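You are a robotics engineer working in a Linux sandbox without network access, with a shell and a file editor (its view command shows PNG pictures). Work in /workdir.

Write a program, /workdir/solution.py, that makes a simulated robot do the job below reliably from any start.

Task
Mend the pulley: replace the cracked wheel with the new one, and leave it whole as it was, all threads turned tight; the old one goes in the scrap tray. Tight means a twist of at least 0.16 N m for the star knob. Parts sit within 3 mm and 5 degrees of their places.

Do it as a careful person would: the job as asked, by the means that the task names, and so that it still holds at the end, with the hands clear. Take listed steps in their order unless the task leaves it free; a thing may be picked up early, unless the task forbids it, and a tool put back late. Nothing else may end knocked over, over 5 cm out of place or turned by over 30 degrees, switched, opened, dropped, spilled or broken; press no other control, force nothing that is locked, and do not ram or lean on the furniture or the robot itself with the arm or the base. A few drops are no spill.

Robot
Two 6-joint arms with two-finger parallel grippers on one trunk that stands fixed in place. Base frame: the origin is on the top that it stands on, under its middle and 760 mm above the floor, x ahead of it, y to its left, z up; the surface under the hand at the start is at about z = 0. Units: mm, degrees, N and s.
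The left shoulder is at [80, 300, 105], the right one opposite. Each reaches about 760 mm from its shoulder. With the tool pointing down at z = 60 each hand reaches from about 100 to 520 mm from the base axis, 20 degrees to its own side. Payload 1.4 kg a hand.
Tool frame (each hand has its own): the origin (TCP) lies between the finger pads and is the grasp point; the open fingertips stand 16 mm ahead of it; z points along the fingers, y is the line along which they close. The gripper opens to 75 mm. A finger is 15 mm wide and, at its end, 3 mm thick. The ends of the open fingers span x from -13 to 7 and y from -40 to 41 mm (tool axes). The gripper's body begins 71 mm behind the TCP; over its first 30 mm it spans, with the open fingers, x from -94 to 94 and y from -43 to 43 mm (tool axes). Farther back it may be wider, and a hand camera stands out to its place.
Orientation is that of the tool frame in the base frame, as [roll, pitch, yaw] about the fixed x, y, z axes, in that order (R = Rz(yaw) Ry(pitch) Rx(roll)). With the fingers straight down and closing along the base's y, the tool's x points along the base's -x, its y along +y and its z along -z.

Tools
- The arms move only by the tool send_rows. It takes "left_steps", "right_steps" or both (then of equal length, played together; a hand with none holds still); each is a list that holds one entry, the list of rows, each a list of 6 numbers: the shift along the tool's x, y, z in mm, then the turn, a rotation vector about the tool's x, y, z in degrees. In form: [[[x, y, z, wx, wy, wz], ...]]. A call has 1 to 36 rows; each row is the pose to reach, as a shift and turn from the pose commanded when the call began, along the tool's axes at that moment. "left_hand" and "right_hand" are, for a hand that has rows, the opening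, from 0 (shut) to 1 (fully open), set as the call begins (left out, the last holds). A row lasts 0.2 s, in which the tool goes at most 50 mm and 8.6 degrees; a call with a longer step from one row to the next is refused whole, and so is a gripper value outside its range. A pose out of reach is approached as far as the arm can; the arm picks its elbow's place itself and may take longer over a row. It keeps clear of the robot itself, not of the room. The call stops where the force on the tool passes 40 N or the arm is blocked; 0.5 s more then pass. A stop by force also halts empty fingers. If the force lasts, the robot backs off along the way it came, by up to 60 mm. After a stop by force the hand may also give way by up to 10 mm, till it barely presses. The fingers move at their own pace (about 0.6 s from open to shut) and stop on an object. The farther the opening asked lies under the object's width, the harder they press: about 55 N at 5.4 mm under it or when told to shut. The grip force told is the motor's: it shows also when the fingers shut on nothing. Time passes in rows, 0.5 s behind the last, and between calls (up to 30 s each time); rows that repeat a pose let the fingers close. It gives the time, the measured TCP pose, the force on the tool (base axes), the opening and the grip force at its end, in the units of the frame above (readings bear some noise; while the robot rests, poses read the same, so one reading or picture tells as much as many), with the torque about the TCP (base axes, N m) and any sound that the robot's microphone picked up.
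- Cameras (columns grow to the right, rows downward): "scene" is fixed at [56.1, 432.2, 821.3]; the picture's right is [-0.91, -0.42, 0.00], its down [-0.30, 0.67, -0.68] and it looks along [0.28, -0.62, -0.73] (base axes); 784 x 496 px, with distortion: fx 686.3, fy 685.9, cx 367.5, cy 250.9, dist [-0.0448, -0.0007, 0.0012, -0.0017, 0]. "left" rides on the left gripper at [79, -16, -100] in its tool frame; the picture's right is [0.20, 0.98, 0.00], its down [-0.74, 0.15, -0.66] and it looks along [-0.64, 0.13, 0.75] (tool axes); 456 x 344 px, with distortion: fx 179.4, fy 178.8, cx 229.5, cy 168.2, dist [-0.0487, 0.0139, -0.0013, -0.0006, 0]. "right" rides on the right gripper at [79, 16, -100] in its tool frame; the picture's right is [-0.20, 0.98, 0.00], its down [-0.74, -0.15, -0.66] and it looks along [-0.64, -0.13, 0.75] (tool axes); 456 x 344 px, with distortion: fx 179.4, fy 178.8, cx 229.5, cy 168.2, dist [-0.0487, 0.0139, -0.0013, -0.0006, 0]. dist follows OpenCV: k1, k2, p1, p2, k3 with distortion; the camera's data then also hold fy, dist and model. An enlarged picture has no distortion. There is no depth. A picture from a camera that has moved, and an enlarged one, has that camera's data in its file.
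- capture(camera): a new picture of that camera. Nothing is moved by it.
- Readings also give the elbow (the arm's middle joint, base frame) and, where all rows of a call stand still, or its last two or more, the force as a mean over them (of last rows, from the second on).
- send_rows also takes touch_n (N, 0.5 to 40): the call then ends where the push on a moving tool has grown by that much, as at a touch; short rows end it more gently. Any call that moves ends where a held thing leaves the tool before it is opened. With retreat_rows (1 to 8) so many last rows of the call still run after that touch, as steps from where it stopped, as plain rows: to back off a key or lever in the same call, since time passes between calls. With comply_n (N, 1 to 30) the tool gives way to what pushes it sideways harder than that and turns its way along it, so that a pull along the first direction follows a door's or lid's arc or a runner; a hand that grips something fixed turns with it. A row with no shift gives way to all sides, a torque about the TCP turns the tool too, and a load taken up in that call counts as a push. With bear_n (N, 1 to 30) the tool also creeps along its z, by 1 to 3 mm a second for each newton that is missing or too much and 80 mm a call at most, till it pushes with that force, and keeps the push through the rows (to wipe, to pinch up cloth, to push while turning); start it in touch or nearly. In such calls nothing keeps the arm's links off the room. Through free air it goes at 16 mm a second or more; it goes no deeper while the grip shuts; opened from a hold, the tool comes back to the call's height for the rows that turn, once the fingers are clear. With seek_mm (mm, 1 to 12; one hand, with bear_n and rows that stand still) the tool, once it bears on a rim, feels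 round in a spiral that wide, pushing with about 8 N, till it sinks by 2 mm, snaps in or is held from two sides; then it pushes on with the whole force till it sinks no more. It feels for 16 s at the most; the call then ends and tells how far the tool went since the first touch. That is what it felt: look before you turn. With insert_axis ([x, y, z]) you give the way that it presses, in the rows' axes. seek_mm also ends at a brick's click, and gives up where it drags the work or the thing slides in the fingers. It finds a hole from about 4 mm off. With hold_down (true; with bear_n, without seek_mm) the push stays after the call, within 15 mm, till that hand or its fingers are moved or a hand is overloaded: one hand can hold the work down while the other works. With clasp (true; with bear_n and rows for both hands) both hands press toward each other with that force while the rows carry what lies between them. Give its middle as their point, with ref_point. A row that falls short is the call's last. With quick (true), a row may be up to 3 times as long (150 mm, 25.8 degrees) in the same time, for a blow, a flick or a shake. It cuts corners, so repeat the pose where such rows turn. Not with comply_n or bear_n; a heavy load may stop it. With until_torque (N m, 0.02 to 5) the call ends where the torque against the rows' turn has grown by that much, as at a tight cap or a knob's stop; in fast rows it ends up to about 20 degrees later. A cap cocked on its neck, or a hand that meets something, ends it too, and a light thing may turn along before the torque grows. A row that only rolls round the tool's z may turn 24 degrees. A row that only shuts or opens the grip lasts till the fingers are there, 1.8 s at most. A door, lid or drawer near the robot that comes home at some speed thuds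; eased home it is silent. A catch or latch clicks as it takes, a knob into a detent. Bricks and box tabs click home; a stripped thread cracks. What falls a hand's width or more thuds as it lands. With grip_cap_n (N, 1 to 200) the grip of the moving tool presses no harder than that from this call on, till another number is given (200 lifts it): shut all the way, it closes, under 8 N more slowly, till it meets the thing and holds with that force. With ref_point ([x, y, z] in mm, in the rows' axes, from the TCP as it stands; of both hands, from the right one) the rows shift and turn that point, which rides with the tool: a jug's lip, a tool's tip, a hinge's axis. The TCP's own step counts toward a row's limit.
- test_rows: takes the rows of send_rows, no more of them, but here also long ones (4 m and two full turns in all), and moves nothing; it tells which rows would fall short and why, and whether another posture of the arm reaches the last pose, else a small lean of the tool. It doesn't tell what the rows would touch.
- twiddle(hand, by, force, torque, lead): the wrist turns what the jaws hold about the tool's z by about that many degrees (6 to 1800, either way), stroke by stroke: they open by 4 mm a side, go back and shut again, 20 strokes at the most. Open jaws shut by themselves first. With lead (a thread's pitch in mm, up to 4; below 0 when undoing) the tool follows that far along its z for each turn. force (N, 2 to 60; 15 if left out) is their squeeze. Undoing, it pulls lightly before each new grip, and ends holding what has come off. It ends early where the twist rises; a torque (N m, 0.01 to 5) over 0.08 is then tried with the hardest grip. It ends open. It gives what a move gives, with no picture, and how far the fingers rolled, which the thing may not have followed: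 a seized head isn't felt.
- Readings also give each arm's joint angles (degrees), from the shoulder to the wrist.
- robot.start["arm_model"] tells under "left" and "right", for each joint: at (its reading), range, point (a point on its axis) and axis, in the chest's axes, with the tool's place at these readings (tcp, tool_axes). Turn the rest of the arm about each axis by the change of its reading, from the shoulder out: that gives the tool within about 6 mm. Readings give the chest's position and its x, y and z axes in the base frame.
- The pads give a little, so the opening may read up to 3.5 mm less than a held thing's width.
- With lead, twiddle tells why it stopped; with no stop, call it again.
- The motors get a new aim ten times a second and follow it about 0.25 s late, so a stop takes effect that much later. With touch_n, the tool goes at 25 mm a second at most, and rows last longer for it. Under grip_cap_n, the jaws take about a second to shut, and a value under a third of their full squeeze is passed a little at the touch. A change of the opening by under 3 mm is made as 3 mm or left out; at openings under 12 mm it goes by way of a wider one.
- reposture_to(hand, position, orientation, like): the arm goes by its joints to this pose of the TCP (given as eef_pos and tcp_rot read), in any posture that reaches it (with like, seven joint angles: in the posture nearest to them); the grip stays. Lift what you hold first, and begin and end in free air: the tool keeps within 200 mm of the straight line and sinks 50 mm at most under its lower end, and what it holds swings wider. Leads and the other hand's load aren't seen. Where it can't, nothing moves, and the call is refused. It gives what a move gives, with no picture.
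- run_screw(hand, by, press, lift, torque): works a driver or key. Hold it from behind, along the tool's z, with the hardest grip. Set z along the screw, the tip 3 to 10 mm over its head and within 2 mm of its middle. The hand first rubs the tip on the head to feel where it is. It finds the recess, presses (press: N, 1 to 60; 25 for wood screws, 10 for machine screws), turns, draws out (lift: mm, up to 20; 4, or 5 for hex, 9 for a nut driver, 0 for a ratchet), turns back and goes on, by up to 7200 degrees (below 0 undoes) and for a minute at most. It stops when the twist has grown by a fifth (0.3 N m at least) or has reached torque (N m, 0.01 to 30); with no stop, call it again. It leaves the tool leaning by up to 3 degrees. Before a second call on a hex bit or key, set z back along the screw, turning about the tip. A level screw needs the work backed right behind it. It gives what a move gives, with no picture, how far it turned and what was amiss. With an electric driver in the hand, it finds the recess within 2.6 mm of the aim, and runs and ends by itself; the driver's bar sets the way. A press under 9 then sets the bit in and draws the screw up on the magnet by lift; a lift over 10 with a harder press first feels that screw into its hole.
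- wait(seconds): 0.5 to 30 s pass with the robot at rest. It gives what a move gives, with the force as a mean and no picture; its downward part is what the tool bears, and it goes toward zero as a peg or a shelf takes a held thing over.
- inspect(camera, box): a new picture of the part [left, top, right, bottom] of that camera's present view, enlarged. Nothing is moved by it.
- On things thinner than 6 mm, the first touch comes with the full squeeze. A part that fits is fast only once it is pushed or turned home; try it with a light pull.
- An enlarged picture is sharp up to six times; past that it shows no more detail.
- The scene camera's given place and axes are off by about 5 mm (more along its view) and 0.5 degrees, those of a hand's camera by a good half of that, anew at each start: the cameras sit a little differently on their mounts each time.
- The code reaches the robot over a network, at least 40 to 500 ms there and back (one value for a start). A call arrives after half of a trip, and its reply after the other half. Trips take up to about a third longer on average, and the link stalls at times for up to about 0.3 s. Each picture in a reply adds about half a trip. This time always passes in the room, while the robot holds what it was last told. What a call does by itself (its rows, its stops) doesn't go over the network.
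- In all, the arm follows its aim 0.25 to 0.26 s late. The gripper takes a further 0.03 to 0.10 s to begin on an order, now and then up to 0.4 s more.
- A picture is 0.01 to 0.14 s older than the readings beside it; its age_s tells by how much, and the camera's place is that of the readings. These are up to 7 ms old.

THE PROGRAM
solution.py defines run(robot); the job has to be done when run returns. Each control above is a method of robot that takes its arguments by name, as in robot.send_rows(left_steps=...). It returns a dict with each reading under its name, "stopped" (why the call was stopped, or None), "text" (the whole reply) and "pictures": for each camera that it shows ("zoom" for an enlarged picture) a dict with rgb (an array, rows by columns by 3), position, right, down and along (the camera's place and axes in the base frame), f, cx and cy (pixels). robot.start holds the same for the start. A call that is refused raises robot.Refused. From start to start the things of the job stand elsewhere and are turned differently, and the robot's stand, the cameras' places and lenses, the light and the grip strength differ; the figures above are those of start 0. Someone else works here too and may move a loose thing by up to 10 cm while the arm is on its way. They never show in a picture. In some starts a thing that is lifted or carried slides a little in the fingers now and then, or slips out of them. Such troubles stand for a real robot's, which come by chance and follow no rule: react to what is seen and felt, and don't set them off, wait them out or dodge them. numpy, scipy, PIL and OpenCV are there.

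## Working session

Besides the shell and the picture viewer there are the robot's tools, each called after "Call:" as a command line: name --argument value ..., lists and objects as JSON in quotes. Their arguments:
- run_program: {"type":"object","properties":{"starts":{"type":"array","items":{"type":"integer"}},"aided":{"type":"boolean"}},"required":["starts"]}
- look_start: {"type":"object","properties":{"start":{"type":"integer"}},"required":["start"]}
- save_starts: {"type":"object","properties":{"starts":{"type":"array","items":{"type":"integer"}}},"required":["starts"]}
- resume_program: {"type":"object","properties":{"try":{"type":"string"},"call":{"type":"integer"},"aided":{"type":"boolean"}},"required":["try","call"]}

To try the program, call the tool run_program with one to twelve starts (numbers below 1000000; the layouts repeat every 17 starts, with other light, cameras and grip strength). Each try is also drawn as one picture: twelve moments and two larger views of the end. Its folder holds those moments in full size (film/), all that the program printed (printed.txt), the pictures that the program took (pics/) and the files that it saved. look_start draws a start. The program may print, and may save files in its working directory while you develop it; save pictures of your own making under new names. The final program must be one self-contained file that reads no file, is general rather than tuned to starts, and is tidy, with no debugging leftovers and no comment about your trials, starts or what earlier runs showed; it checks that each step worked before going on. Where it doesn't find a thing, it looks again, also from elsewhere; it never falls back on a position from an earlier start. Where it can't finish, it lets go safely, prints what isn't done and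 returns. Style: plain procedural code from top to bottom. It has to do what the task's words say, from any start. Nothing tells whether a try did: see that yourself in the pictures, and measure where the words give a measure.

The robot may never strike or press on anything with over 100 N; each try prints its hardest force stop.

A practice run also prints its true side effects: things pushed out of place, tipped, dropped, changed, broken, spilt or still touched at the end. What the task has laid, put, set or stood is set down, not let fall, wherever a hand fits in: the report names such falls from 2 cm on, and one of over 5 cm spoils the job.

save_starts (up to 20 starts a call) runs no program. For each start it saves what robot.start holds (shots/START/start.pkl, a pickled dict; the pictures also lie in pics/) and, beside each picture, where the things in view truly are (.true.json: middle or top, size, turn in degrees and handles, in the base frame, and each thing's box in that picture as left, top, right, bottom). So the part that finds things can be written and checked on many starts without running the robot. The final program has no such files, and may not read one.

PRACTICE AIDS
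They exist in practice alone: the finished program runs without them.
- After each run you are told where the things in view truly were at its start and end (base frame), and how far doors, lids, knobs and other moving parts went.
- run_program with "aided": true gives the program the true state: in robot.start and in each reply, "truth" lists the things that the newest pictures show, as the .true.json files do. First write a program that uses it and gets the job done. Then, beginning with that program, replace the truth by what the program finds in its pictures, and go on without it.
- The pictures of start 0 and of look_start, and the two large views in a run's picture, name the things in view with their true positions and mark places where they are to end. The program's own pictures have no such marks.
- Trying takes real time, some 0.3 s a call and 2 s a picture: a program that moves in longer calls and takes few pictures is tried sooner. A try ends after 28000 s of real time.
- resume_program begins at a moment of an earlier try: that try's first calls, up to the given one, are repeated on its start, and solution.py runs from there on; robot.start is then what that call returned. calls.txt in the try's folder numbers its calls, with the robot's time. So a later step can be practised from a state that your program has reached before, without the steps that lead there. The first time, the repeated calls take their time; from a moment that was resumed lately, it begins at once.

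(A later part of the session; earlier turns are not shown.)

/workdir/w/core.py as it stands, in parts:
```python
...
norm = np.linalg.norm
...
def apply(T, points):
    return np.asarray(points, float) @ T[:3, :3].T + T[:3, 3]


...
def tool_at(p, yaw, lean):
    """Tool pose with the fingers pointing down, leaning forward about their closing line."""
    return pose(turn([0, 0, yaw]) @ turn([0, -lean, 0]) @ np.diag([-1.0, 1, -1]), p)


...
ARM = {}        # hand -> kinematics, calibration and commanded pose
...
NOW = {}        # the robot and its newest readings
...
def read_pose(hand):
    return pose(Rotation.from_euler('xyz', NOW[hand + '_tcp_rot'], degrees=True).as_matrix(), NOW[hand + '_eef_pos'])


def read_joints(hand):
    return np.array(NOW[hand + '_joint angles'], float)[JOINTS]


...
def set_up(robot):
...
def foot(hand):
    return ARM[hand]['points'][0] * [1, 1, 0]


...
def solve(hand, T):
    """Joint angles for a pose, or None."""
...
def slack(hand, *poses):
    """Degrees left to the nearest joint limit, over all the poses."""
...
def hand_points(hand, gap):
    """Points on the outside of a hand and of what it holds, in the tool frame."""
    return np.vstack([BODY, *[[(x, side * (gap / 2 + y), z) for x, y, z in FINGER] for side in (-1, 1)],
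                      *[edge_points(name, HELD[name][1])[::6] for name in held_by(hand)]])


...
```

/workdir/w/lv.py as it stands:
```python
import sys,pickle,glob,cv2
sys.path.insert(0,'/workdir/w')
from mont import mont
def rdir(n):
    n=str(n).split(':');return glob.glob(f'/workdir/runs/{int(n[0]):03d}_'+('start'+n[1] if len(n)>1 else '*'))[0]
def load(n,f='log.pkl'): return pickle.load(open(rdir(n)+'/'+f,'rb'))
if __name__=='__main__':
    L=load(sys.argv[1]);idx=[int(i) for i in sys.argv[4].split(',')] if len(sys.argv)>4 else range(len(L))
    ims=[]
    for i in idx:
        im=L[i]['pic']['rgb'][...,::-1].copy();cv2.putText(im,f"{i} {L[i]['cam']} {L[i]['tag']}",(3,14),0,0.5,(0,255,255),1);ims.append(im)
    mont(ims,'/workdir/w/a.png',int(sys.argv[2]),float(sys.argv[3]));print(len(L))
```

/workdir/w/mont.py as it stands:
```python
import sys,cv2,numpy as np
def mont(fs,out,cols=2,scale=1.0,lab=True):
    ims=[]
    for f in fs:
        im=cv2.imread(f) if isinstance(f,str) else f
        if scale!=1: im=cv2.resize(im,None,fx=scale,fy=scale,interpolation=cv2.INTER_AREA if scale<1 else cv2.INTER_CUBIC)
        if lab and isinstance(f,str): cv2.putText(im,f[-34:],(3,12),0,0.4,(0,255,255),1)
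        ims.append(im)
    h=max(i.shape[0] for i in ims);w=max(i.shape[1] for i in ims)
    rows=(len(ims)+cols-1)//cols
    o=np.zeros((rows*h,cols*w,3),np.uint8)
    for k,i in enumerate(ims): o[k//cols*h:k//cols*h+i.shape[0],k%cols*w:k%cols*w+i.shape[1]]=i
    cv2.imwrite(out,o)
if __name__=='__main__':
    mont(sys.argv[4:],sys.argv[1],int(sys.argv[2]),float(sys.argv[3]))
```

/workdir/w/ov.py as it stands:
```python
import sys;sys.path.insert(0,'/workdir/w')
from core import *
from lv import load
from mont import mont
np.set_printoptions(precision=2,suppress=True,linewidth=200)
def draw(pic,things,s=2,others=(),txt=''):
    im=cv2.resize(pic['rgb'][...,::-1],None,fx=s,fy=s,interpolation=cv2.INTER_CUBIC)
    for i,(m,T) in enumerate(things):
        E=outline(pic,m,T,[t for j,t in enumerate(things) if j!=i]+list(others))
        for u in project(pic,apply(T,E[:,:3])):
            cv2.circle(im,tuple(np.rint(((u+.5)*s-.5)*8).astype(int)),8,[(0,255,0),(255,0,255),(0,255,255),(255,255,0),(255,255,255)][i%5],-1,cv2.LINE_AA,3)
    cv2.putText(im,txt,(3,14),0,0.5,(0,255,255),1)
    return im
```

```bash
cd /workdir; cat > w/t23.py <<'E'
import sys,re
for s in sys.argv[2:]:
    L=open(f'/workdir/runs/{sys.argv[1]}_start{s}/trace.txt').read().split('\n')[:2500]
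    for i,l in enumerate(L):
        if 'MISHAP' in l and 'slipped' not in l and 'upright' not in l:
            j=max(k for k in range(i) if '=> grasp' in L[k] or 'STEP' in L[k] or 'MISHAP' in L[k])
            e=[k for k in range(i) if '=> examine' in L[k]]
            print('---',s,' '.join(l.split()))
            for k in sorted(set([j]+[k for k in range(j,i) if ' fit #' in L[k] or '!!' in L[k]][-2:]+[i-3,i-2,i-1])): print('    ',' '.join(L[k].split()[2:])[:135])
E
python3 w/t23.py 019 121 125 124 | cut -c1-150
```

```text
--- 121 193 520.2 MISHAP the knob is not under the fingers
     => grasp left knob (15.98, [ 61.3 36.9 28.2 -27.4 -1.5 -48.7])
     fit #44 left knob 0.91 [46.5 25.7 10.1 99.5 51.4] d [-0.4 2. -2.4 -0.1 0.6 -0.1]
     . l [ 59. 40.2 47.8 -27.6 -2.4 -48.8] e [-2.3 1.6 2.2 1.2 0.8 0.3] F 2.9 4.8 9.1 Tz 0.02 g 65.8
     . l [ 59.2 40. 48.6 -27.7 -2.3 -48.9] e [-2.1 1.4 -0. 1.1 0.8 0.3] F 0.2 3.2 -0.1 Tz 0.02 g 66.1
     => close_in 22.88
--- 121 203 546.1 MISHAP the knob is not under the fingers
     => grasp left knob (23.72, [ 54.8 38.3 27.7 -3. -3.6 -48.2])
     fit #48 left knob 0.86 [ 46.4 22.6 11.7 146.9 51.3] d [-0.5 2.1 -0.2 -0.4 -0.5 0.5]
     . l [ 52.3 42.1 47.2 -3.5 -4.7 -47.7] e [-2.7 1.5 1.3 0.8 0.6 -0.5] F 3.6 12.8 14.6 Tz -0.05 g 65.8
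     . l [ 52.5 41.4 49.1 -3.5 -4.5 -48. ] e [-2.5 0.8 0.1 0.5 0.4 -0.5] F 3.0 12.0 9.0 Tz -0.1 g 66.1
     => close_in 21.65
--- 121 217 578.9 MISHAP the knob is not under the fingers
     => grasp left knob (29.05, [ 61.3 35.5 26.9 -56.4 1.3 -42.7])
     !! ["left hand out of reach, approached as far as the arm can: row 1 (row 1: the arm would meet the robot's body; short by 5.0 mm and 0
     !! ["left hand out of reach, approached as far as the arm can: row 1 (row 1: the arm would meet the robot's body; short by 5.0 mm and 0
     . l [ 60.5 35.1 74.6 -56.6 1.1 -42.3] e [0. 0. 0. 0. 0. 0.] F -1.7 1.5 -0.7 Tz 0.01 g 66.1
     => close_in 48.38
--- 121 226 606.1 MISHAP the knob is not where it was
     => grasp left knob (26.56, [ 60.2 40. 30.1 164.7 27. 40.2])
     travel left [ 60.2 40. 30.1 164.7 27. 40.2] 65
     . l [ 60.8 36.9 89. 165.5 27.1 40.7] e [ 0.6 -3.1 0.4 -0.4 0.3 1. ] F -1.8 1.3 -1.2 Tz 0.06 g 66.1
     fit #58 left knob 0.36 [ 59.1 27.1 10.9 145.3 34.7] d [ 1.7 1.2 1.1 0.5 2.6 -16. ]
--- 121 241 643.8 MISHAP the knob is not under the fingers
     => grasp left knob (29.52, [ 61.9 37.3 29.8 -41.6 -21.3 -31.2])
     !! ["left hand out of reach, approached as far as the arm can: row 1 (row 1: the arm would meet the robot's body; short by 4.0 mm and 0
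     !! ["left hand out of reach, approached as far as the arm can: row 1 (row 1: the arm would meet the robot's body; short by 4.0 mm and 0
     . l [ 59.7 38.5 46.4 -41.9 -21.3 -31.2] e [0. 0. 0. 0. 0. 0.] F -0.4 0.2 1.6 Tz -0.03 g 66.1
     => close_in 15.08
--- 121 260 687.5 MISHAP the knob is not under the fingers
     => grasp right knob (21.27, [ 61.7 35.5 27. 106.6 16.4 44.8])
     !! ["left hand out of reach, approached as far as the arm can: row 1 (row 1: the arm would meet the robot's body; short by 5.0 mm and 0
     !! ["left hand out of reach, approached as far as the arm can: row 2 (row 2: the arm would meet the robot's body; short by 7.0 mm and 0
     . l [ 57.9 39.2 36.9 -37.9 19.1 -46.2] e [-1.5 0.8 3.3 0.2 0.9 -0. ] F 5.4 11.9 16.9 Tz 0.16 g 65.8
     . l [ 58.4 38.4 38.7 -37.9 19.4 -46.5] e [-1. -0. 2. -0.2 0.8 -0.1] F 1.2 2.5 5.3 Tz 0.02 g 65.8
     => close_in 12.05
--- 121 274 719.9 MISHAP the knob is not under the fingers
     => grasp left knob (25.13, [ 69.1 22.1 28.4 -80.3 -0.6 -48.8])
     !! ["left hand out of reach, approached as far as the arm can: row 1 (row 1: the arm would meet the robot's body; short by 3.0 mm and 0
     !! ["left hand out of reach, approached as far as the arm can: row 2 (row 2: the arm would meet the robot's body; short by 6.0 mm and 1
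     . l [ 65.8 26.6 38.7 -79.9 -1. -49.7] e [0. 0. 0. 0. 0. 0.] F 2.8 -0.4 7.1 Tz 0.01 g 64.7
     => close_in 11.94
--- 121 288 752.6 MISHAP the knob is not under the fingers
     => grasp left knob (22.05, [ 64.6 18.8 28.8 -67.5 16.5 -49.7])
     !! ["left hand out of reach, approached as far as the arm can: row 1 (row 1: the arm would meet the robot's body; short by 3.0 mm and 0
     !! ["left hand out of reach, approached as far as the arm can: row 1 (row 1: the arm would meet the robot's body; short by 3.0 mm and 0
     . l [ 62.5 21.5 38.3 -67.2 15.9 -50.9] e [0. 0. 0. 0. 0. 0.] F 2.0 2.2 6.9 Tz 0.0 g 64.4
     => close_in 12.22
--- 121 678 1529.0 MISHAP the cover is not under the fingers
     => grasp left cover (1.00, [188.6 218.6 26.5 -89.2 19.7 0.2])
     !! ["left hand out of reach, approached as far as the arm can: row 1 (row 1: the arm would meet the robot's body; short by 5.0 mm and 4
     !! ["left hand out of reach, approached as far as the arm can: row 1 (row 1: the arm would meet the robot's body; short by 5.0 mm and 4
     . l [173. 200.1 104.8 -40.8 21. 0.3] e [0. 0. 0. 0. 0. 0.] F 0.4 -1.1 0.7 Tz 0.05 g 57.1
     => close_in 78.65
--- 125 188 514.1 MISHAP the knob is not under the fingers
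     => grasp right knob (33.83, [175. 56.3 20.3 162.9 17.1 4.8])
     fit #41 left knob 0.74 [166.3 63.2 32.8 -14.4 18.8 -4.2] d [-2.4 4.1 -0.6 0.3 -1.1 -0. ]
     . l [170.9 62. 59.2 -29.8 -12.7 0.4] e [-4.7 4. 8.8 0.7 0.4 0.1] F 1.3 0.4 16.6 Tz 0.12 g 65.0
     . l [171. 62.1 59.7 -29.7 -12.7 0.3] e [-4.6 4. 6.3 0.7 0.4 0.2] F -0.5 2.0 9.5 Tz 0.09 g 65.0
     => close_in 40.80
--- 125 196 542.8 MISHAP the knob is not where it was
     => grasp right knob (33.67, [175. 56.2 20.2 162.9 17.2 4.7])
     . r [180. 54.5 86.1 162. 17.1 4.9] e [ 5. -1.4 3.7 -0.1 -0. -0.9] F -0.1 0.4 0.5 Tz -0.03 g 65.0
     fit #45 right knob 0.75 [162. 59.6 33.6 -13.6 18.7 -4.3] d [-6.6 0.7 0.3 0.2 -1. 0.7]
     not painted knob
--- 125 212 582.8 MISHAP the knob is not under the fingers
     => grasp right knob (43.55, [176.2 58.7 19. 150.5 17. -1.4])
     fit #49 left knob 0.81 [167.7 60. 32.2 -14.4 18.1 -4.8] d [-2.6 -2.1 0.1 -1.4 -0. -0.3]
     . l [170.9 59.1 32.3 -30. 7.6 1.6] e [-4.1 3.8 7. 0.5 1.1 -0.4] F -4.3 4.0 21.9 Tz 0.06 g 64.8
     . l [171.1 58.9 32.8 -29.9 7.7 1.6] e [-3.8 3.5 4.5 0.5 1. -0.2] F -3.5 5.6 14.5 Tz 0.07 g 64.8
     => close_in 14.35
--- 125 220 610.2 MISHAP the knob is not where it was
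     => grasp right knob (39.61, [175.4 55.6 20.8 150.2 26.7 -0.2])
     . r [180.5 53.9 87. 149.5 26.3 -0.1] e [ 5.1 -1.5 3.4 -0.2 -0.4 -0.6] F -0.3 -0.3 0.1 Tz -0.04 g 65.0
     fit #53 right knob 0.47 [160.2 63.2 31.6 -12.3 18.5 -4.8] d [-8.2 3.9 -2. -0.3 -0.8 1.8]
     not painted knob
--- 125 230 644.1 MISHAP the knob is not under the fingers
     => grasp right knob (47.23, [173.5 56.5 19.4 150.1 1.7 -0.1])
     fit #57 left knob 0.77 [165.7 63. 32.6 -76.8 13. 14.3] d [-2.9 3.9 -0.7 -0. -1. -0.2]
     . l [170.6 62. 59.1 -30.1 -12.9 0.5] e [-3.9 4.1 9.5 0.4 0.9 -0.3] F 0.4 -1.9 19.7 Tz -0.16 g 64.8
     . l [170.3 61.9 59.6 -30.1 -13. 0.5] e [-4.2 4. 7. 0.5 1. -0.3] F -1.6 1.7 11.7 Tz 0.04 g 64.8
     => close_in 40.91
--- 124 174 507.0 MISHAP the knob is not under the fingers
     => grasp left knob (18.57, [141.2 212.5 21.1 -80.7 -39.5 0.1])
     !! ["left hand out of reach, approached as far as the arm can: row 1 (row 1: the arm would meet the robot's body; short by 5.0 mm and 1
     !! ["left hand out of reach, approached as far as the arm can: row 1 (row 1: the arm would meet the robot's body; short by 4.0 mm and 1
     . l [146.6 216. 68.8 -74.2 -36.3 3.5] e [0. 0. 0. 0. 0. 0.] F -0.2 -0.5 -0.4 Tz 0.02 g 64.5
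     => close_in 48.78
--- 124 186 531.4 MISHAP the knob is not under the fingers
     => grasp left knob (18.92, [142.8 215. 18.9 -37.3 -36.3 -0.8])
     !! ['the left forearm leant on something, up to 45 N', 'hardest press of base, trunk or arm so far: 44 N', 'stops so far: 1', 'stopped 
     !! ['the left forearm leant on something, up to 18 N', 'hardest press of base, trunk or arm so far: 44 N', 'stops so far: 1']
     . l [141. 217.5 47.8 -37.6 -37. -0.9] e [ 0.7 0.1 -1.3 -0.2 -0.2 -0. ] F -0.5 -0.1 -1.4 Tz 0.02 g 64.8
     => close_in 28.96
```

```bash
cd /workdir; python3 w/t23.py 019 116 115 126 | cut -c1-150; n=$(grep -n "stopped on its way" runs/019_start116/trace.txt | head -1 | cut -d: -f1); sed -n "$((n-12)),$((n+4))p" runs/019_start116/trace.txt | cut -c1-230
```

```text
--- 116 217 535.3 MISHAP the knob is not under the fingers
     => grasp left knob (6.32, [295.9 223.2 26.3 72.5 -23.7 0.6])
     fit #43 left knob 0.70 [281.5 199.9 23.4 -17.8 74.5 89.6] d [-7.3 -1.5 1.4 -1.3 0.4 -0.5]
     . l [290.3 216.3 36. 72. -25.8 -0.3] e [ 0.9 -6. 7.3 -2. -0.1 -0.1] F -1.0 -0.3 7.6 Tz -0.01 g 64.9
     . l [290.1 216.6 36.5 72. -25.8 -0.4] e [ 0.7 -5.9 5. -2.1 -0.2 -0.1] F 0.4 0.4 4.3 Tz -0.02 g 64.9
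     => close_in 9.29
--- 116 266 629.7 MISHAP the knob is not under the fingers
     => grasp left knob (2.07, [291.7 215.9 34.2 66.4 -27.9 2.8])
     fit #53 left knob 0.79 [280.5 199.8 7.7 86.2 51.2] d [-2.3 0.2 -9.8 -3.4 0.4 -3.3]
     . l [291.1 211.7 35.1 66.2 -30. 1.5] e [ 1.3 -8.5 11.8 -2.8 -0.4 0. ] F 0.9 -0.3 11.7 Tz 0.03 g 64.9
     . l [291.5 211.6 35.4 66.1 -29.9 1.3] e [ 1.8 -8.8 9.4 -2.9 -0.6 -0. ] F -0.8 -0.5 6.9 Tz -0.02 g 64.9
     => close_in 11.50
--- 116 341 777.2 MISHAP the left hand was stopped on its way
     => grasp left cover (14.16, [ 97.5 68.4 20.2 -106.1 40.1 0.9])
     !! ['stops so far: 1, the hardest at 48 N']
     . l [176.9 164.3 132.1 -53.2 42.4 8.2] e [-1.2 0.7 -0.5 0.4 0.8 0. ] F 0.6 0.1 -2.9 Tz 0.02 g 35.2
     !! ['stops so far: 1, the hardest at 48 N']
     . l [177. 164.6 152.3 -53.2 42.2 8.1] e [-0.8 0.9 -0.5 0.6 0.9 0. ] F -0.3 0.3 -2.0 Tz 0.0 g 35.2
--- 115 465 1030.8 MISHAP the spacer is not where it was
     => grasp left spacer (0.50, [373.7 201.4 20.4 -36.9 19.7 0.7])
     . l [372.1 203.2 51.8 -36.4 19.4 0.8] e [-1.6 1.8 0.4 0.2 0.2 0.5] F -2.5 0.5 -0.3 Tz 0.04 g 47.3
     fit #82 left spacer 0.08 [397.3 194.2 4.9 83.4 0.5] d [20.6 -5.2 3.6 -0.2 -0. -0. ]
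     not painted spacer
--- 115 506 1123.4 MISHAP the spacer is not under the fingers
     => grasp left spacer (7.34, [422.6 173.4 30.6 -82.5 -29.3 9.7])
     fit #91 left spacer 0.70 [ 423.8 187.9 28.6 -171.1 89.3] d [ 0.2 0.9 9.2 -0.4 -0. -0.2]
     => close_in 0.52
     . l [423.8 175.6 40.2 -82.7 -30.1 10. ] e [ 1.4 1.2 -0.1 0.3 -0.3 -0. ] F -0.1 0.1 -0.2 Tz -0.02 g 0.0
     . l [425.6 174.9 40.6 -82.5 -29.9 10.3] e [ 3.3 0.5 0.3 0.1 -0.5 0.1] F 0.4 0.1 1.1 Tz -0.03 g 47.0
--- 115 514 1140.3 MISHAP the spacer is not where it was
     => grasp left spacer (4.70, [428.7 199.4 38.7 96.4 -48.9 5.3])
     . l [420.4 204.1 82.2 97. -47.4 7.6] e [-7.8 4.7 2.3 1.4 1.7 -1.1] F 1.2 0.5 0.1 Tz -0.06 g 47.0
     fit #95 left spacer 0.74 [429. 185.7 21.5 3.8 89.6] d [ 0.1 3.2 -9.1 -0.6 -0. -0.5]
     not painted spacer
--- 115 672 1425.4 MISHAP the cover does not go on the axle
     => grasp left cover (1.52, [256.1 248.7 23.7 -87.5 18.7 1.3])
     fit #127 left cover 0.99 [261.3 1.5 99.3 109.5 0.6] d [-0.1 -0. 0.2 0.8 0.6 0.2]
     fit #128 right block 0.87 [266.2 -0.1 -0.2 -71.5 0.5] d [ 3.7 -1.4 -1.2 1. 0.1 -1.2]
     . l [259. 5.5 109.5 -71.5 19.9 2.2] e [-1. 0.4 6.3 0.7 1.6 -0.3] F -0.3 1.7 12.7 Tz -0.02 g 35.7
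     => lower 22.74
     . l [260.1 4.5 116.1 -71.5 19.8 2.2] e [ 0.3 -0.5 1.3 0.7 1.6 -0.2] F -0.9 1.5 -2.2 Tz 0.0 g 35.7
--- 115 788 1616.5 MISHAP the block is not under the fingers
     STEP screw_down left
     fit #154 left block 0.91 [263.1 0.5 0.2 -70.9 0.3] d [-0.9 0.3 0.1 0. 0. 0. ]
     fit #155 left knob 0.89 [263.2 0.6 90.2 -64.5 0.1] d [ 0.3 -0.2 0.9 0.1 0.2 6.4]
     => close_in -0.24
     . l [262. -1.2 117.1 4. 19.9 -0.6] e [ 0.8 -1.5 1.7 0.6 1.8 -0.1] F -0.4 1.0 -1.3 Tz -0.01 g 48.1
     . l [261.5 0.4 116.6 3.8 19.9 -0.3] e [ 0.4 0.1 0.9 0.9 1.7 -0.1] F 1.2 -0.8 -0.5 Tz 0.03 g 65.2
--- 115 808 1652.1 MISHAP the block is not under the fingers
     MISHAP the block is not under the fingers
     fit #159 left block 0.90 [263.3 0.4 0.1 -70.9 0.3] d [-0.8 0.2 -0.1 -0.1 0. 0.1]
     fit #160 left knob 0.86 [263.4 0.6 89.9 -64.4 0.2] d [ 0.3 -0.3 -0.1 0.1 0.1 6.5]
     => close_in -0.01
     . l [261.8 0.2 115.5 3.9 19.9 0. ] e [ 0.2 -0.3 0.1 1. 2. 0.1] F 1.2 -2.2 -0.1 Tz -0.01 g 48.1
     . l [262.2 -0. 115.8 3.9 20.1 -0.2] e [ 0.8 -0.4 0. 0.8 1.7 0. ] F 0.5 -0.6 -0.2 Tz 0.04 g 65.0
--- 126 278 675.8 MISHAP the spacer is not under the fingers
     => grasp left spacer (8.68, [ 227. 73.4 29. -124.8 -14.2 -7.7])
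     fit #56 left spacer 0.97 [231.6 83. 11.7 159.4 82.3 77.5] d [ 0.4 0. -4.7 2. -1.3 -0.2]
     . l [ 223.1 76.5 46.6 -125.5 -13.7 -9.8] e [-5.2 4. 8.5 0.6 2.4 0.3] F 3.3 -1.8 24.2 Tz 0.31 g 47.2
     . l [ 223.7 75.3 47.5 -125.4 -13.5 -9.6] e [-4.9 2.7 6.4 0.3 2.3 0.3] F 2.1 -1.4 21.4 Tz 0.29 g 47.2
     => close_in 23.23
--- 126 564 1234.2 MISHAP the cover is not under the fingers
     => grasp left cover (9.27, [196.4 207.8 24.6 -89.5 19.8 -0.1])
     !! ["left hand out of reach, approached as far as the arm can: row 1 (row 1: the arm would meet the robot's body; short by 5.0 mm and 3
     !! ["left hand out of reach, approached as far as the arm can: row 1 (row 1: the arm would meet the robot's body; short by 4.0 mm and 3
     . l [167.4 190.3 102.1 -46.4 19.4 0.6] e [0. 0. 0. 0. 0. 0.] F 1.0 -0.5 0.5 Tz 0.04 g 58.0
     => close_in 79.20
--- 126 575 1257.4 MISHAP the cover is not under the fingers
     => grasp left cover (10.66, [196.9 159.3 24. -89.5 29.8 0. ])
     !! ["left hand out of reach, approached as far as the arm can: row 1 (row 1: the arm would meet the robot's body; short by 5.0 mm and 3
     !! ["left hand out of reach, approached as far as the arm can: row 1 (row 1: the arm would meet the robot's body; short by 5.0 mm and 3
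     . l [170.3 162.9 96. -49.3 25.6 -2.3] e [0. 0. 0. 0. 0. 0.] F -0.1 -0.6 0.3 Tz 0.05 g 58.1
     => close_in 71.94
 335  763.4    . l [ 96.7 73.1 17.8 -106.6 39.9 1.1] e [ 0. -0.8 -1.4 0.4 0.1 0.2] F -0.4 0.4 -2.7 Tz -0.02 g 35.2
 336  764.7    . l [ 97.3 73. 20.2 -106.5 39.9 1.1] e [ 0.7 -0.9 -1.1 0.4 0.1 0.3] F -0.6 -0.4 -2.3 Tz 0.04 g 35.2
 337  766.0    . l [ 97. 73.4 22.2 -106.6 40. 1.2] e [ 0.3 -0.5 -1. 0.3 0.1 0.3] F 0.5 -0.2 -2.3 Tz -0.02 g 35.2
 338  767.4    . l [ 96.9 73. 26.5 -106.6 40. 1.1] e [ 0.2 -0.9 -0.7 0.3 0.2 0.2] F -0.8 1.2 -3.1 Tz 0.0 g 35.2
 338  767.4   => draw_up True
 338  767.4  set_down left cover parts tray
 338  767.4   travel left [244.3 290.7 38.9 42.8 38. 0.3]
 339  767.4    !! ['stops so far: 1, the hardest at 48 N', 'stopped in row 15 (left hand): the force on the tool passed its limit at 48 N (the readings are from after the stop); the commanded pose is now the measured one']
 340  774.2    !! ['stops so far: 1, the hardest at 48 N']
 340  775.9    . l [176.9 164.3 132.1 -53.2 42.4 8.2] e [-1.2 0.7 -0.5 0.4 0.8 0. ] F 0.6 0.1 -2.9 Tz 0.02 g 35.2
 341  775.9    !! ['stops so far: 1, the hardest at 48 N']
 341  777.2    . l [177. 164.6 152.3 -53.2 42.2 8.1] e [-0.8 0.9 -0.5 0.6 0.9 0. ] F -0.3 0.3 -2.0 Tz 0.0 g 35.2
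 341  777.2   MISHAP the left hand was stopped on its way
 341  777.2  set_down left cover parts tray
 341  777.2   travel left [244.3 290.7 38.9 42.8 38. 0.3]
 342  777.2    !! ['stops so far: 1, the hardest at 48 N']
 342  784.3    . l [237.1 290.4 67.2 41.3 36.2 2.1] e [-7.3 -0.3 -3.7 -0.1 2.4 -0.4] F -1.0 -1.1 -0.8 Tz -0.04 g 35.2
```

```bash
cd /workdir/w; cat > t20.py <<'E'
import re,pickle
from core import *
class R: start=pickle.load(open('/workdir/shots/0/start.pkl','rb'))
set_up(R)
np.set_printoptions(precision=0,suppress=True,linewidth=200)
def show(tag,T):
    P=apply(T,hand_points('left',60));d=norm((P-foot('left'))[:,:2],axis=1);i=d.argmin()
    print(tag,'r',round(norm((T[:3,3]-foot('left'))[:2])),'nearest',d[i].round(),'z',P[i,2].round(),'slack',round(slack('left',T)),solve('left',T))
for l in open('/workdir/runs/018_start0/printed.txt'):
    yaw,lean,z,az,n=map(int,l.split()[:5])
    m=re.search(r"row (\d+): the arm would meet the robot's body; short by (\S+) mm",l)
    if not m or az!=45: continue
    u=np.array([np.cos(np.radians(az)),np.sin(np.radians(az)),0])
    r=260-8*(int(m.group(1))-n-1)+float(m.group(2))
    if r>200: show((yaw,lean,z),tool_at(u*r+[0,0,z],yaw,lean))
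for p in [(173,200,105,-41,21),(167,190,102,-46,19.4),(170,163,96,-49,25.6),(146,216,69,-74,-36),(157,157,46,-29,2),(141,217,48,-37,-37),(177,164,132,-53,42),(200,200,110,-30,41)]: show(p,tool_at(p[:3],*p[3:]))
print('fine')
for p in [(188,218,26,-89,20),(178,232,26,-91,20),(190,259,26,-92,20),(188,218,70,-89,20),(205,300,170,0,20),(244,291,39,43,38),(189,209,22,90,0)]: show(p,tool_at(p[:3],*p[3:]))
print(ARM['left']['range'])
E
python3 t20.py
```

```text
(-90, 20, 20) r 175 nearest 52.0 z 62.0 slack 26 [ 57. -27. 149.  41.  79. -32.]
(-75, 20, 45) r 170 nearest 49.0 z 87.0 slack 31 [ 41. -30. 144.  49.  79. -32.]
(-60, 20, 20) r 178 nearest 58.0 z 62.0 slack 27 [ 25. -26. 148.  41.  79. -34.]
(-30, 20, 20) r 177 nearest 44.0 z 62.0 slack 25 [ 29. -28. 150.  38.  90.  -1.]
(-90, 45, 20) r 172 nearest 60.0 z 2.0 slack 14 [ 28. -44. 161.  37.  52. -53.]
(173, 200, 105, -41, 21) r 151 nearest 18.0 z 145.0 slack 25 [ 42. -38. 135.  63.  90.   1.]
(167, 190, 102, -46, 19.4) r 153 nearest 21.0 z 146.0 slack 25 [ 46. -36. 134.  63.  90.  -0.]
(170, 163, 96, -49, 25.6) r 176 nearest 40.0 z 125.0 slack 34 [ 52. -37. 137.  54.  91.   3.]
(146, 216, 69, -74, -36) r 120 nearest 68.0 z 202.0 slack 7 [ 60.  11. 123.  81.  98. -11.]
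(157, 157, 46, -29, 2) r 173 nearest 56.0 z 127.0 slack 31 [ 51. -12. 133.  57.  91.  22.]
(141, 217, 48, -37, -37) r 116 nearest 80.0 z 182.0 slack 10 [ 41.  15. 124.  78.  88.   3.]
(177, 164, 132, -53, 42) r 179 nearest 42.0 z 122.0 slack 36 [ 47. -52. 139.  52.  86.  -5.]
(200, 200, 110, -30, 41) r 172 nearest 36.0 z 102.0 slack 31 [ 40. -55. 144.  50.  97.   8.]
fine
(188, 218, 26, -89, 20) r 152 nearest 84.0 z 72.0 slack 27 [ 28. -30. 148.  52.  73. -60.]
(178, 232, 26, -91, 20) r 136 nearest 66.0 z 72.0 slack 25 [ 24. -34. 150.  56.  72. -66.]
(190, 259, 26, -92, 20) r 136 nearest 67.0 z 72.0 slack 26 [ 11. -31. 149.  59.  70. -80.]
(188, 218, 70, -89, 20) r 152 nearest 84.0 z 116.0 slack 25 [ 28. -32. 139.  63.  73. -60.]
(205, 300, 170, 0, 20) r 145 nearest 12.0 z 212.0 slack 11 [  0. -35. 118.  77.  90.   0.]
(244, 291, 39, 43, 38) r 184 nearest 90.0 z 37.0 slack 25 [ 22. -33. 150.  45. 124.  60.]
(189, 209, 22, 90, 0) r 158 nearest 67.0 z 75.0 slack 8 [ 20. -28. 149.  59.  90. 110.]
[[-148.  173.]
 [ -88.  118.]
 [   2.  175.]
 [ -88.   88.]
 [   2.  178.]
 [-118.  118.]]
```

```bash
cd /workdir/w; grep -l "out of reach" ../runs/01[45]_start*/trace.txt; cat ../runs/01[4-9]_start*/trace.txt | grep -B1 "twist left" | grep -o " g [0-9.]*" | awk '{print int($2)}' | sort -n | uniq -c | tr '\n' ' '; python3 - <<'E'
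from ov import *
import core
np.set_printoptions(precision=2)
R=[]
for run in ('019:116','019:121','019:124','019:125'):
    core.ARM.update(load(run,'arm.pkl'))
    for l in load(run):
        core.NOW.update(l['now'])
        for h in ARM:
            q=solve(h,read_pose(h))
            if q is not None: R.append(q-read_joints(h))
R=np.abs(R);print(np.percentile(R,[50,95,100],axis=0))
E
```

```text
../runs/015_start106/trace.txt
../runs/015_start112/trace.txt
      2 40     683 41     614 42       7 44      17 45       1 46      15 74      11 75 [[0.03 0.04 0.05 0.03 0.04 0.04]
 [0.11 0.1  0.12 0.11 0.1  0.13]
 [0.23 0.21 0.21 0.17 0.16 0.18]]
```

```bash
cd /workdir; ls; wc -l src/*; cat w/mk.sh; cat w/ed.py; cat w/dev.py
```

```text
pics
runs
shots
solution.py
src
start0
w
   87 src/a_geo.py
   61 src/b_shapes.py
   48 src/c_parts.py
  172 src/d_fit.py
  205 src/e_arm.py
  123 src/f_see.py
   80 src/g_way.py
  254 src/h_find.py
  295 src/j_hand.py
   85 src/k_knob.py
  105 src/y_job.py
 1515 total
#!/bin/bash
# mk.sh [experiment.py] : program + dev hooks + experiment
cd /workdir; cat src/[a-y]_*.py w/dev.py "$@" > solution.py; cat src/[a-y]_*.py > w/core.py
import re
def edit(p,*pairs):
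    p='/workdir/src/'+p;s=open(p).read()
    for a,b in pairs:
        assert a in s,(p,a)
        s=s.replace(a,b)
    open(p,'w').write(s)
def swap(p,name,new):
    p='/workdir/src/'+p;s=open(p).read();m=re.search(r'^def %s\(.*?(?=^\S|\Z)'%name,s,re.S|re.M);assert m,name
    tail='\n\n\n' if m.end()<len(s) else '\n'
    open(p,'w').write(s[:m.start()]+(new.strip('\n')+tail if new.strip() else '')+s[m.end():])


# dev hooks
import pickle,time,traceback
np.set_printoptions(precision=1,suppress=True,linewidth=200)
LOG=[];DEV={'calls':0,'depth':0,'f':None};SENT=[]
def tr(*a):
    if DEV['f']: print(f"{DEV['calls']:4d} {NOW.get('t',0):6.1f}"+' '*(1+DEV['depth']),*a,file=DEV['f'],flush=True)
def untool(T):
    y,l,s=Rotation.from_matrix(T[:3,:3]@np.diag([-1.,1,-1])).as_euler('ZYX',degrees=True)
    return np.r_[T[:3,3],y,-l,s]
def short(a): return ' '.join(str(a).split())
def fmt(a):
    if isinstance(a,np.ndarray) and a.shape==(4,4):
        return short(untool(a)) if a[2,2]<0 else short(np.r_[a[:3,3],yaw_of(a),tilt_of(a)])
    if isinstance(a,dict): return '{}'
    if isinstance(a,(float,np.floating)): return f'{a:.2f}'
    if isinstance(a,(list,tuple)): return '('+', '.join(fmt(x) for x in a[:4])+')'
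    if callable(a): return a.__name__
    return short(a)
class Spy:
    def __init__(s,robot): s.r=robot;s.start=robot.start;s.Refused=robot.Refused
    def __getattr__(s,n):
        def f(**kw):
            r=getattr(s.r,n)(**kw);DEV['calls']+=1
            if n in('send_rows','wait'):
                extra=[l[:220] for l in r['text'].split('\n') if l and not l.startswith(('left_','right_','t:','chest','left joints allow','right joints allow'))]
                if extra: tr('!!',extra)
            return r
        return f
def traced(name,quiet=False):
    g=globals()[name]
    def f(*a,**k):
        if not quiet: tr(name,*[fmt(x) for x in a])
        DEV['depth']+=1
        try: r=g(*a,**k)
        except Mishap as e:
            DEV['depth']-=1
            if not getattr(e,'told',0): tr('MISHAP',e);e.told=1
            raise
        DEV['depth']-=1
        if r is not None: tr('=>',name,*([fmt(x) for x in a] if quiet else []),fmt(r))
        return r
    f.__name__=name;globals()[name]=f
_picture=picture
def picture(camera,point,radius):
    p=_picture(camera,np.asarray(point,float),radius);p['id']=len(LOG)
    LOG.append(dict(pic=p,cam=camera,tag='',fits=[],state=(dict(PLACE),dict(SEATED),dict(HELD)),now={k:v for k,v in NOW.items() if k not in('robot','pictures','truth','arm_model')}));return p
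def dump():
    for l in LOG: l['pic'].pop('smooth',None)
    pickle.dump(LOG,open('log.pkl','wb'));pickle.dump(ARM,open('arm.pkl','wb'));pickle.dump(SENT,open('sent.pkl','wb'))
_send=send
def send(hand,poses,gap=None,**o):
    before=read_pose(hand)
    try: return _send(hand,poses,gap,**o)
    finally:
        SENT.append((hand,before,ARM[hand]['command'].copy(),read_pose(hand),NOW[hand+'_ft_force'],NOW[hand+'_torque'],'',NOW['t']))
        tr('. '+hand[0],fmt(tool_pose(hand)),'e',short(change(aimed(hand),tool_pose(hand))),'F',*NOW[hand+'_ft_force'],'Tz',NOW[hand+'_torque'][2],'g',NOW[hand+'_finger_gap'])
_fit=fit
def fit(pic,form,guess,sigma,pivot,span,turns=(0,),others=()):
    T,q=_fit(pic,form,guess,sigma,pivot,span,turns,others)
    n=[k for k,v in THING.items() if v['form'] is form];n=n[0] if n else 'block'
    if 'id' in pic: LOG[pic['id']]['fits'].append((n,T,q,guess,dict(SEATED)))
    tr(f"fit #{pic.get('id')} {pic.get('hand','scene')} {n} {q:.2f}",fmt(T),'d',short(change(guess,T,pivot)))
    return T,q
_painted=painted
def painted(pic,name,T):
    r=_painted(pic,name,T)
    if not r: tr('  not painted',name)
    return r
_best_of=best_of
def best_of(pic,name,poses):
    f=DEV['f'];DEV['f']=None
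    try: r=_best_of(pic,name,poses)
    finally: DEV['f']=f
    tr('best_of',name,[pic['id']],*[f'{q:.2f} {short(middle_of(name,T))} t{tilt_of(T):.0f}' for q,T in r[:2]])
    if r: LOG[pic['id']]['fits']=[(name,r[0][1],r[0][0],r[0][1],dict(SEATED))]
    return r
for _n in 'find travel reach_for take set_down mount unscrew screw_down tighten close_in lower draw_up release twist'.split(): traced(_n)
for _n in 'watch height_on_axle calibrate stance examine grasp can_mount'.split(): traced(_n,True)
_persist=persist
def persist(step,*a):
    tr('STEP',step.__name__,*a)
    pause()
    pickle.dump(({k:globals()[k] for k in('ARM','PLACE','SEATED','HELD','LOST')},{c:{k:v for k,v in p.items() if k!='smooth'} for c,p in CAMERA.items()},DEV['calls'],DEV['step']),open(f"cp_{DEV['step']}.pkl",'wb'))
    DEV['step']+=1
    return _persist(globals()[step.__name__],*a)
_run=run
def run(robot):
    DEV.update(f=open('trace.txt','w'),step=0);t0=time.time()
    try:
        if RESUME:
            st,cam,DEV['calls'],DEV['step']=pickle.load(open(RESUME,'rb'));CAMERA.update(cam)
            for k,v in st.items(): globals()[k].update(v)
            NOW.update(robot.start,robot=Spy(robot))
            try:
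                for s in STEPS[DEV['step']:]: persist(*s[1:])
            except RuntimeError as e: print('Stopped',e)
            stand_back()
        else: _run(Spy(robot))
    except Exception: tr(traceback.format_exc());raise
    finally: dump();print('wall',round(time.time()-t0),'t',NOW['t'],'calls',DEV['calls'])
RESUME=None
```

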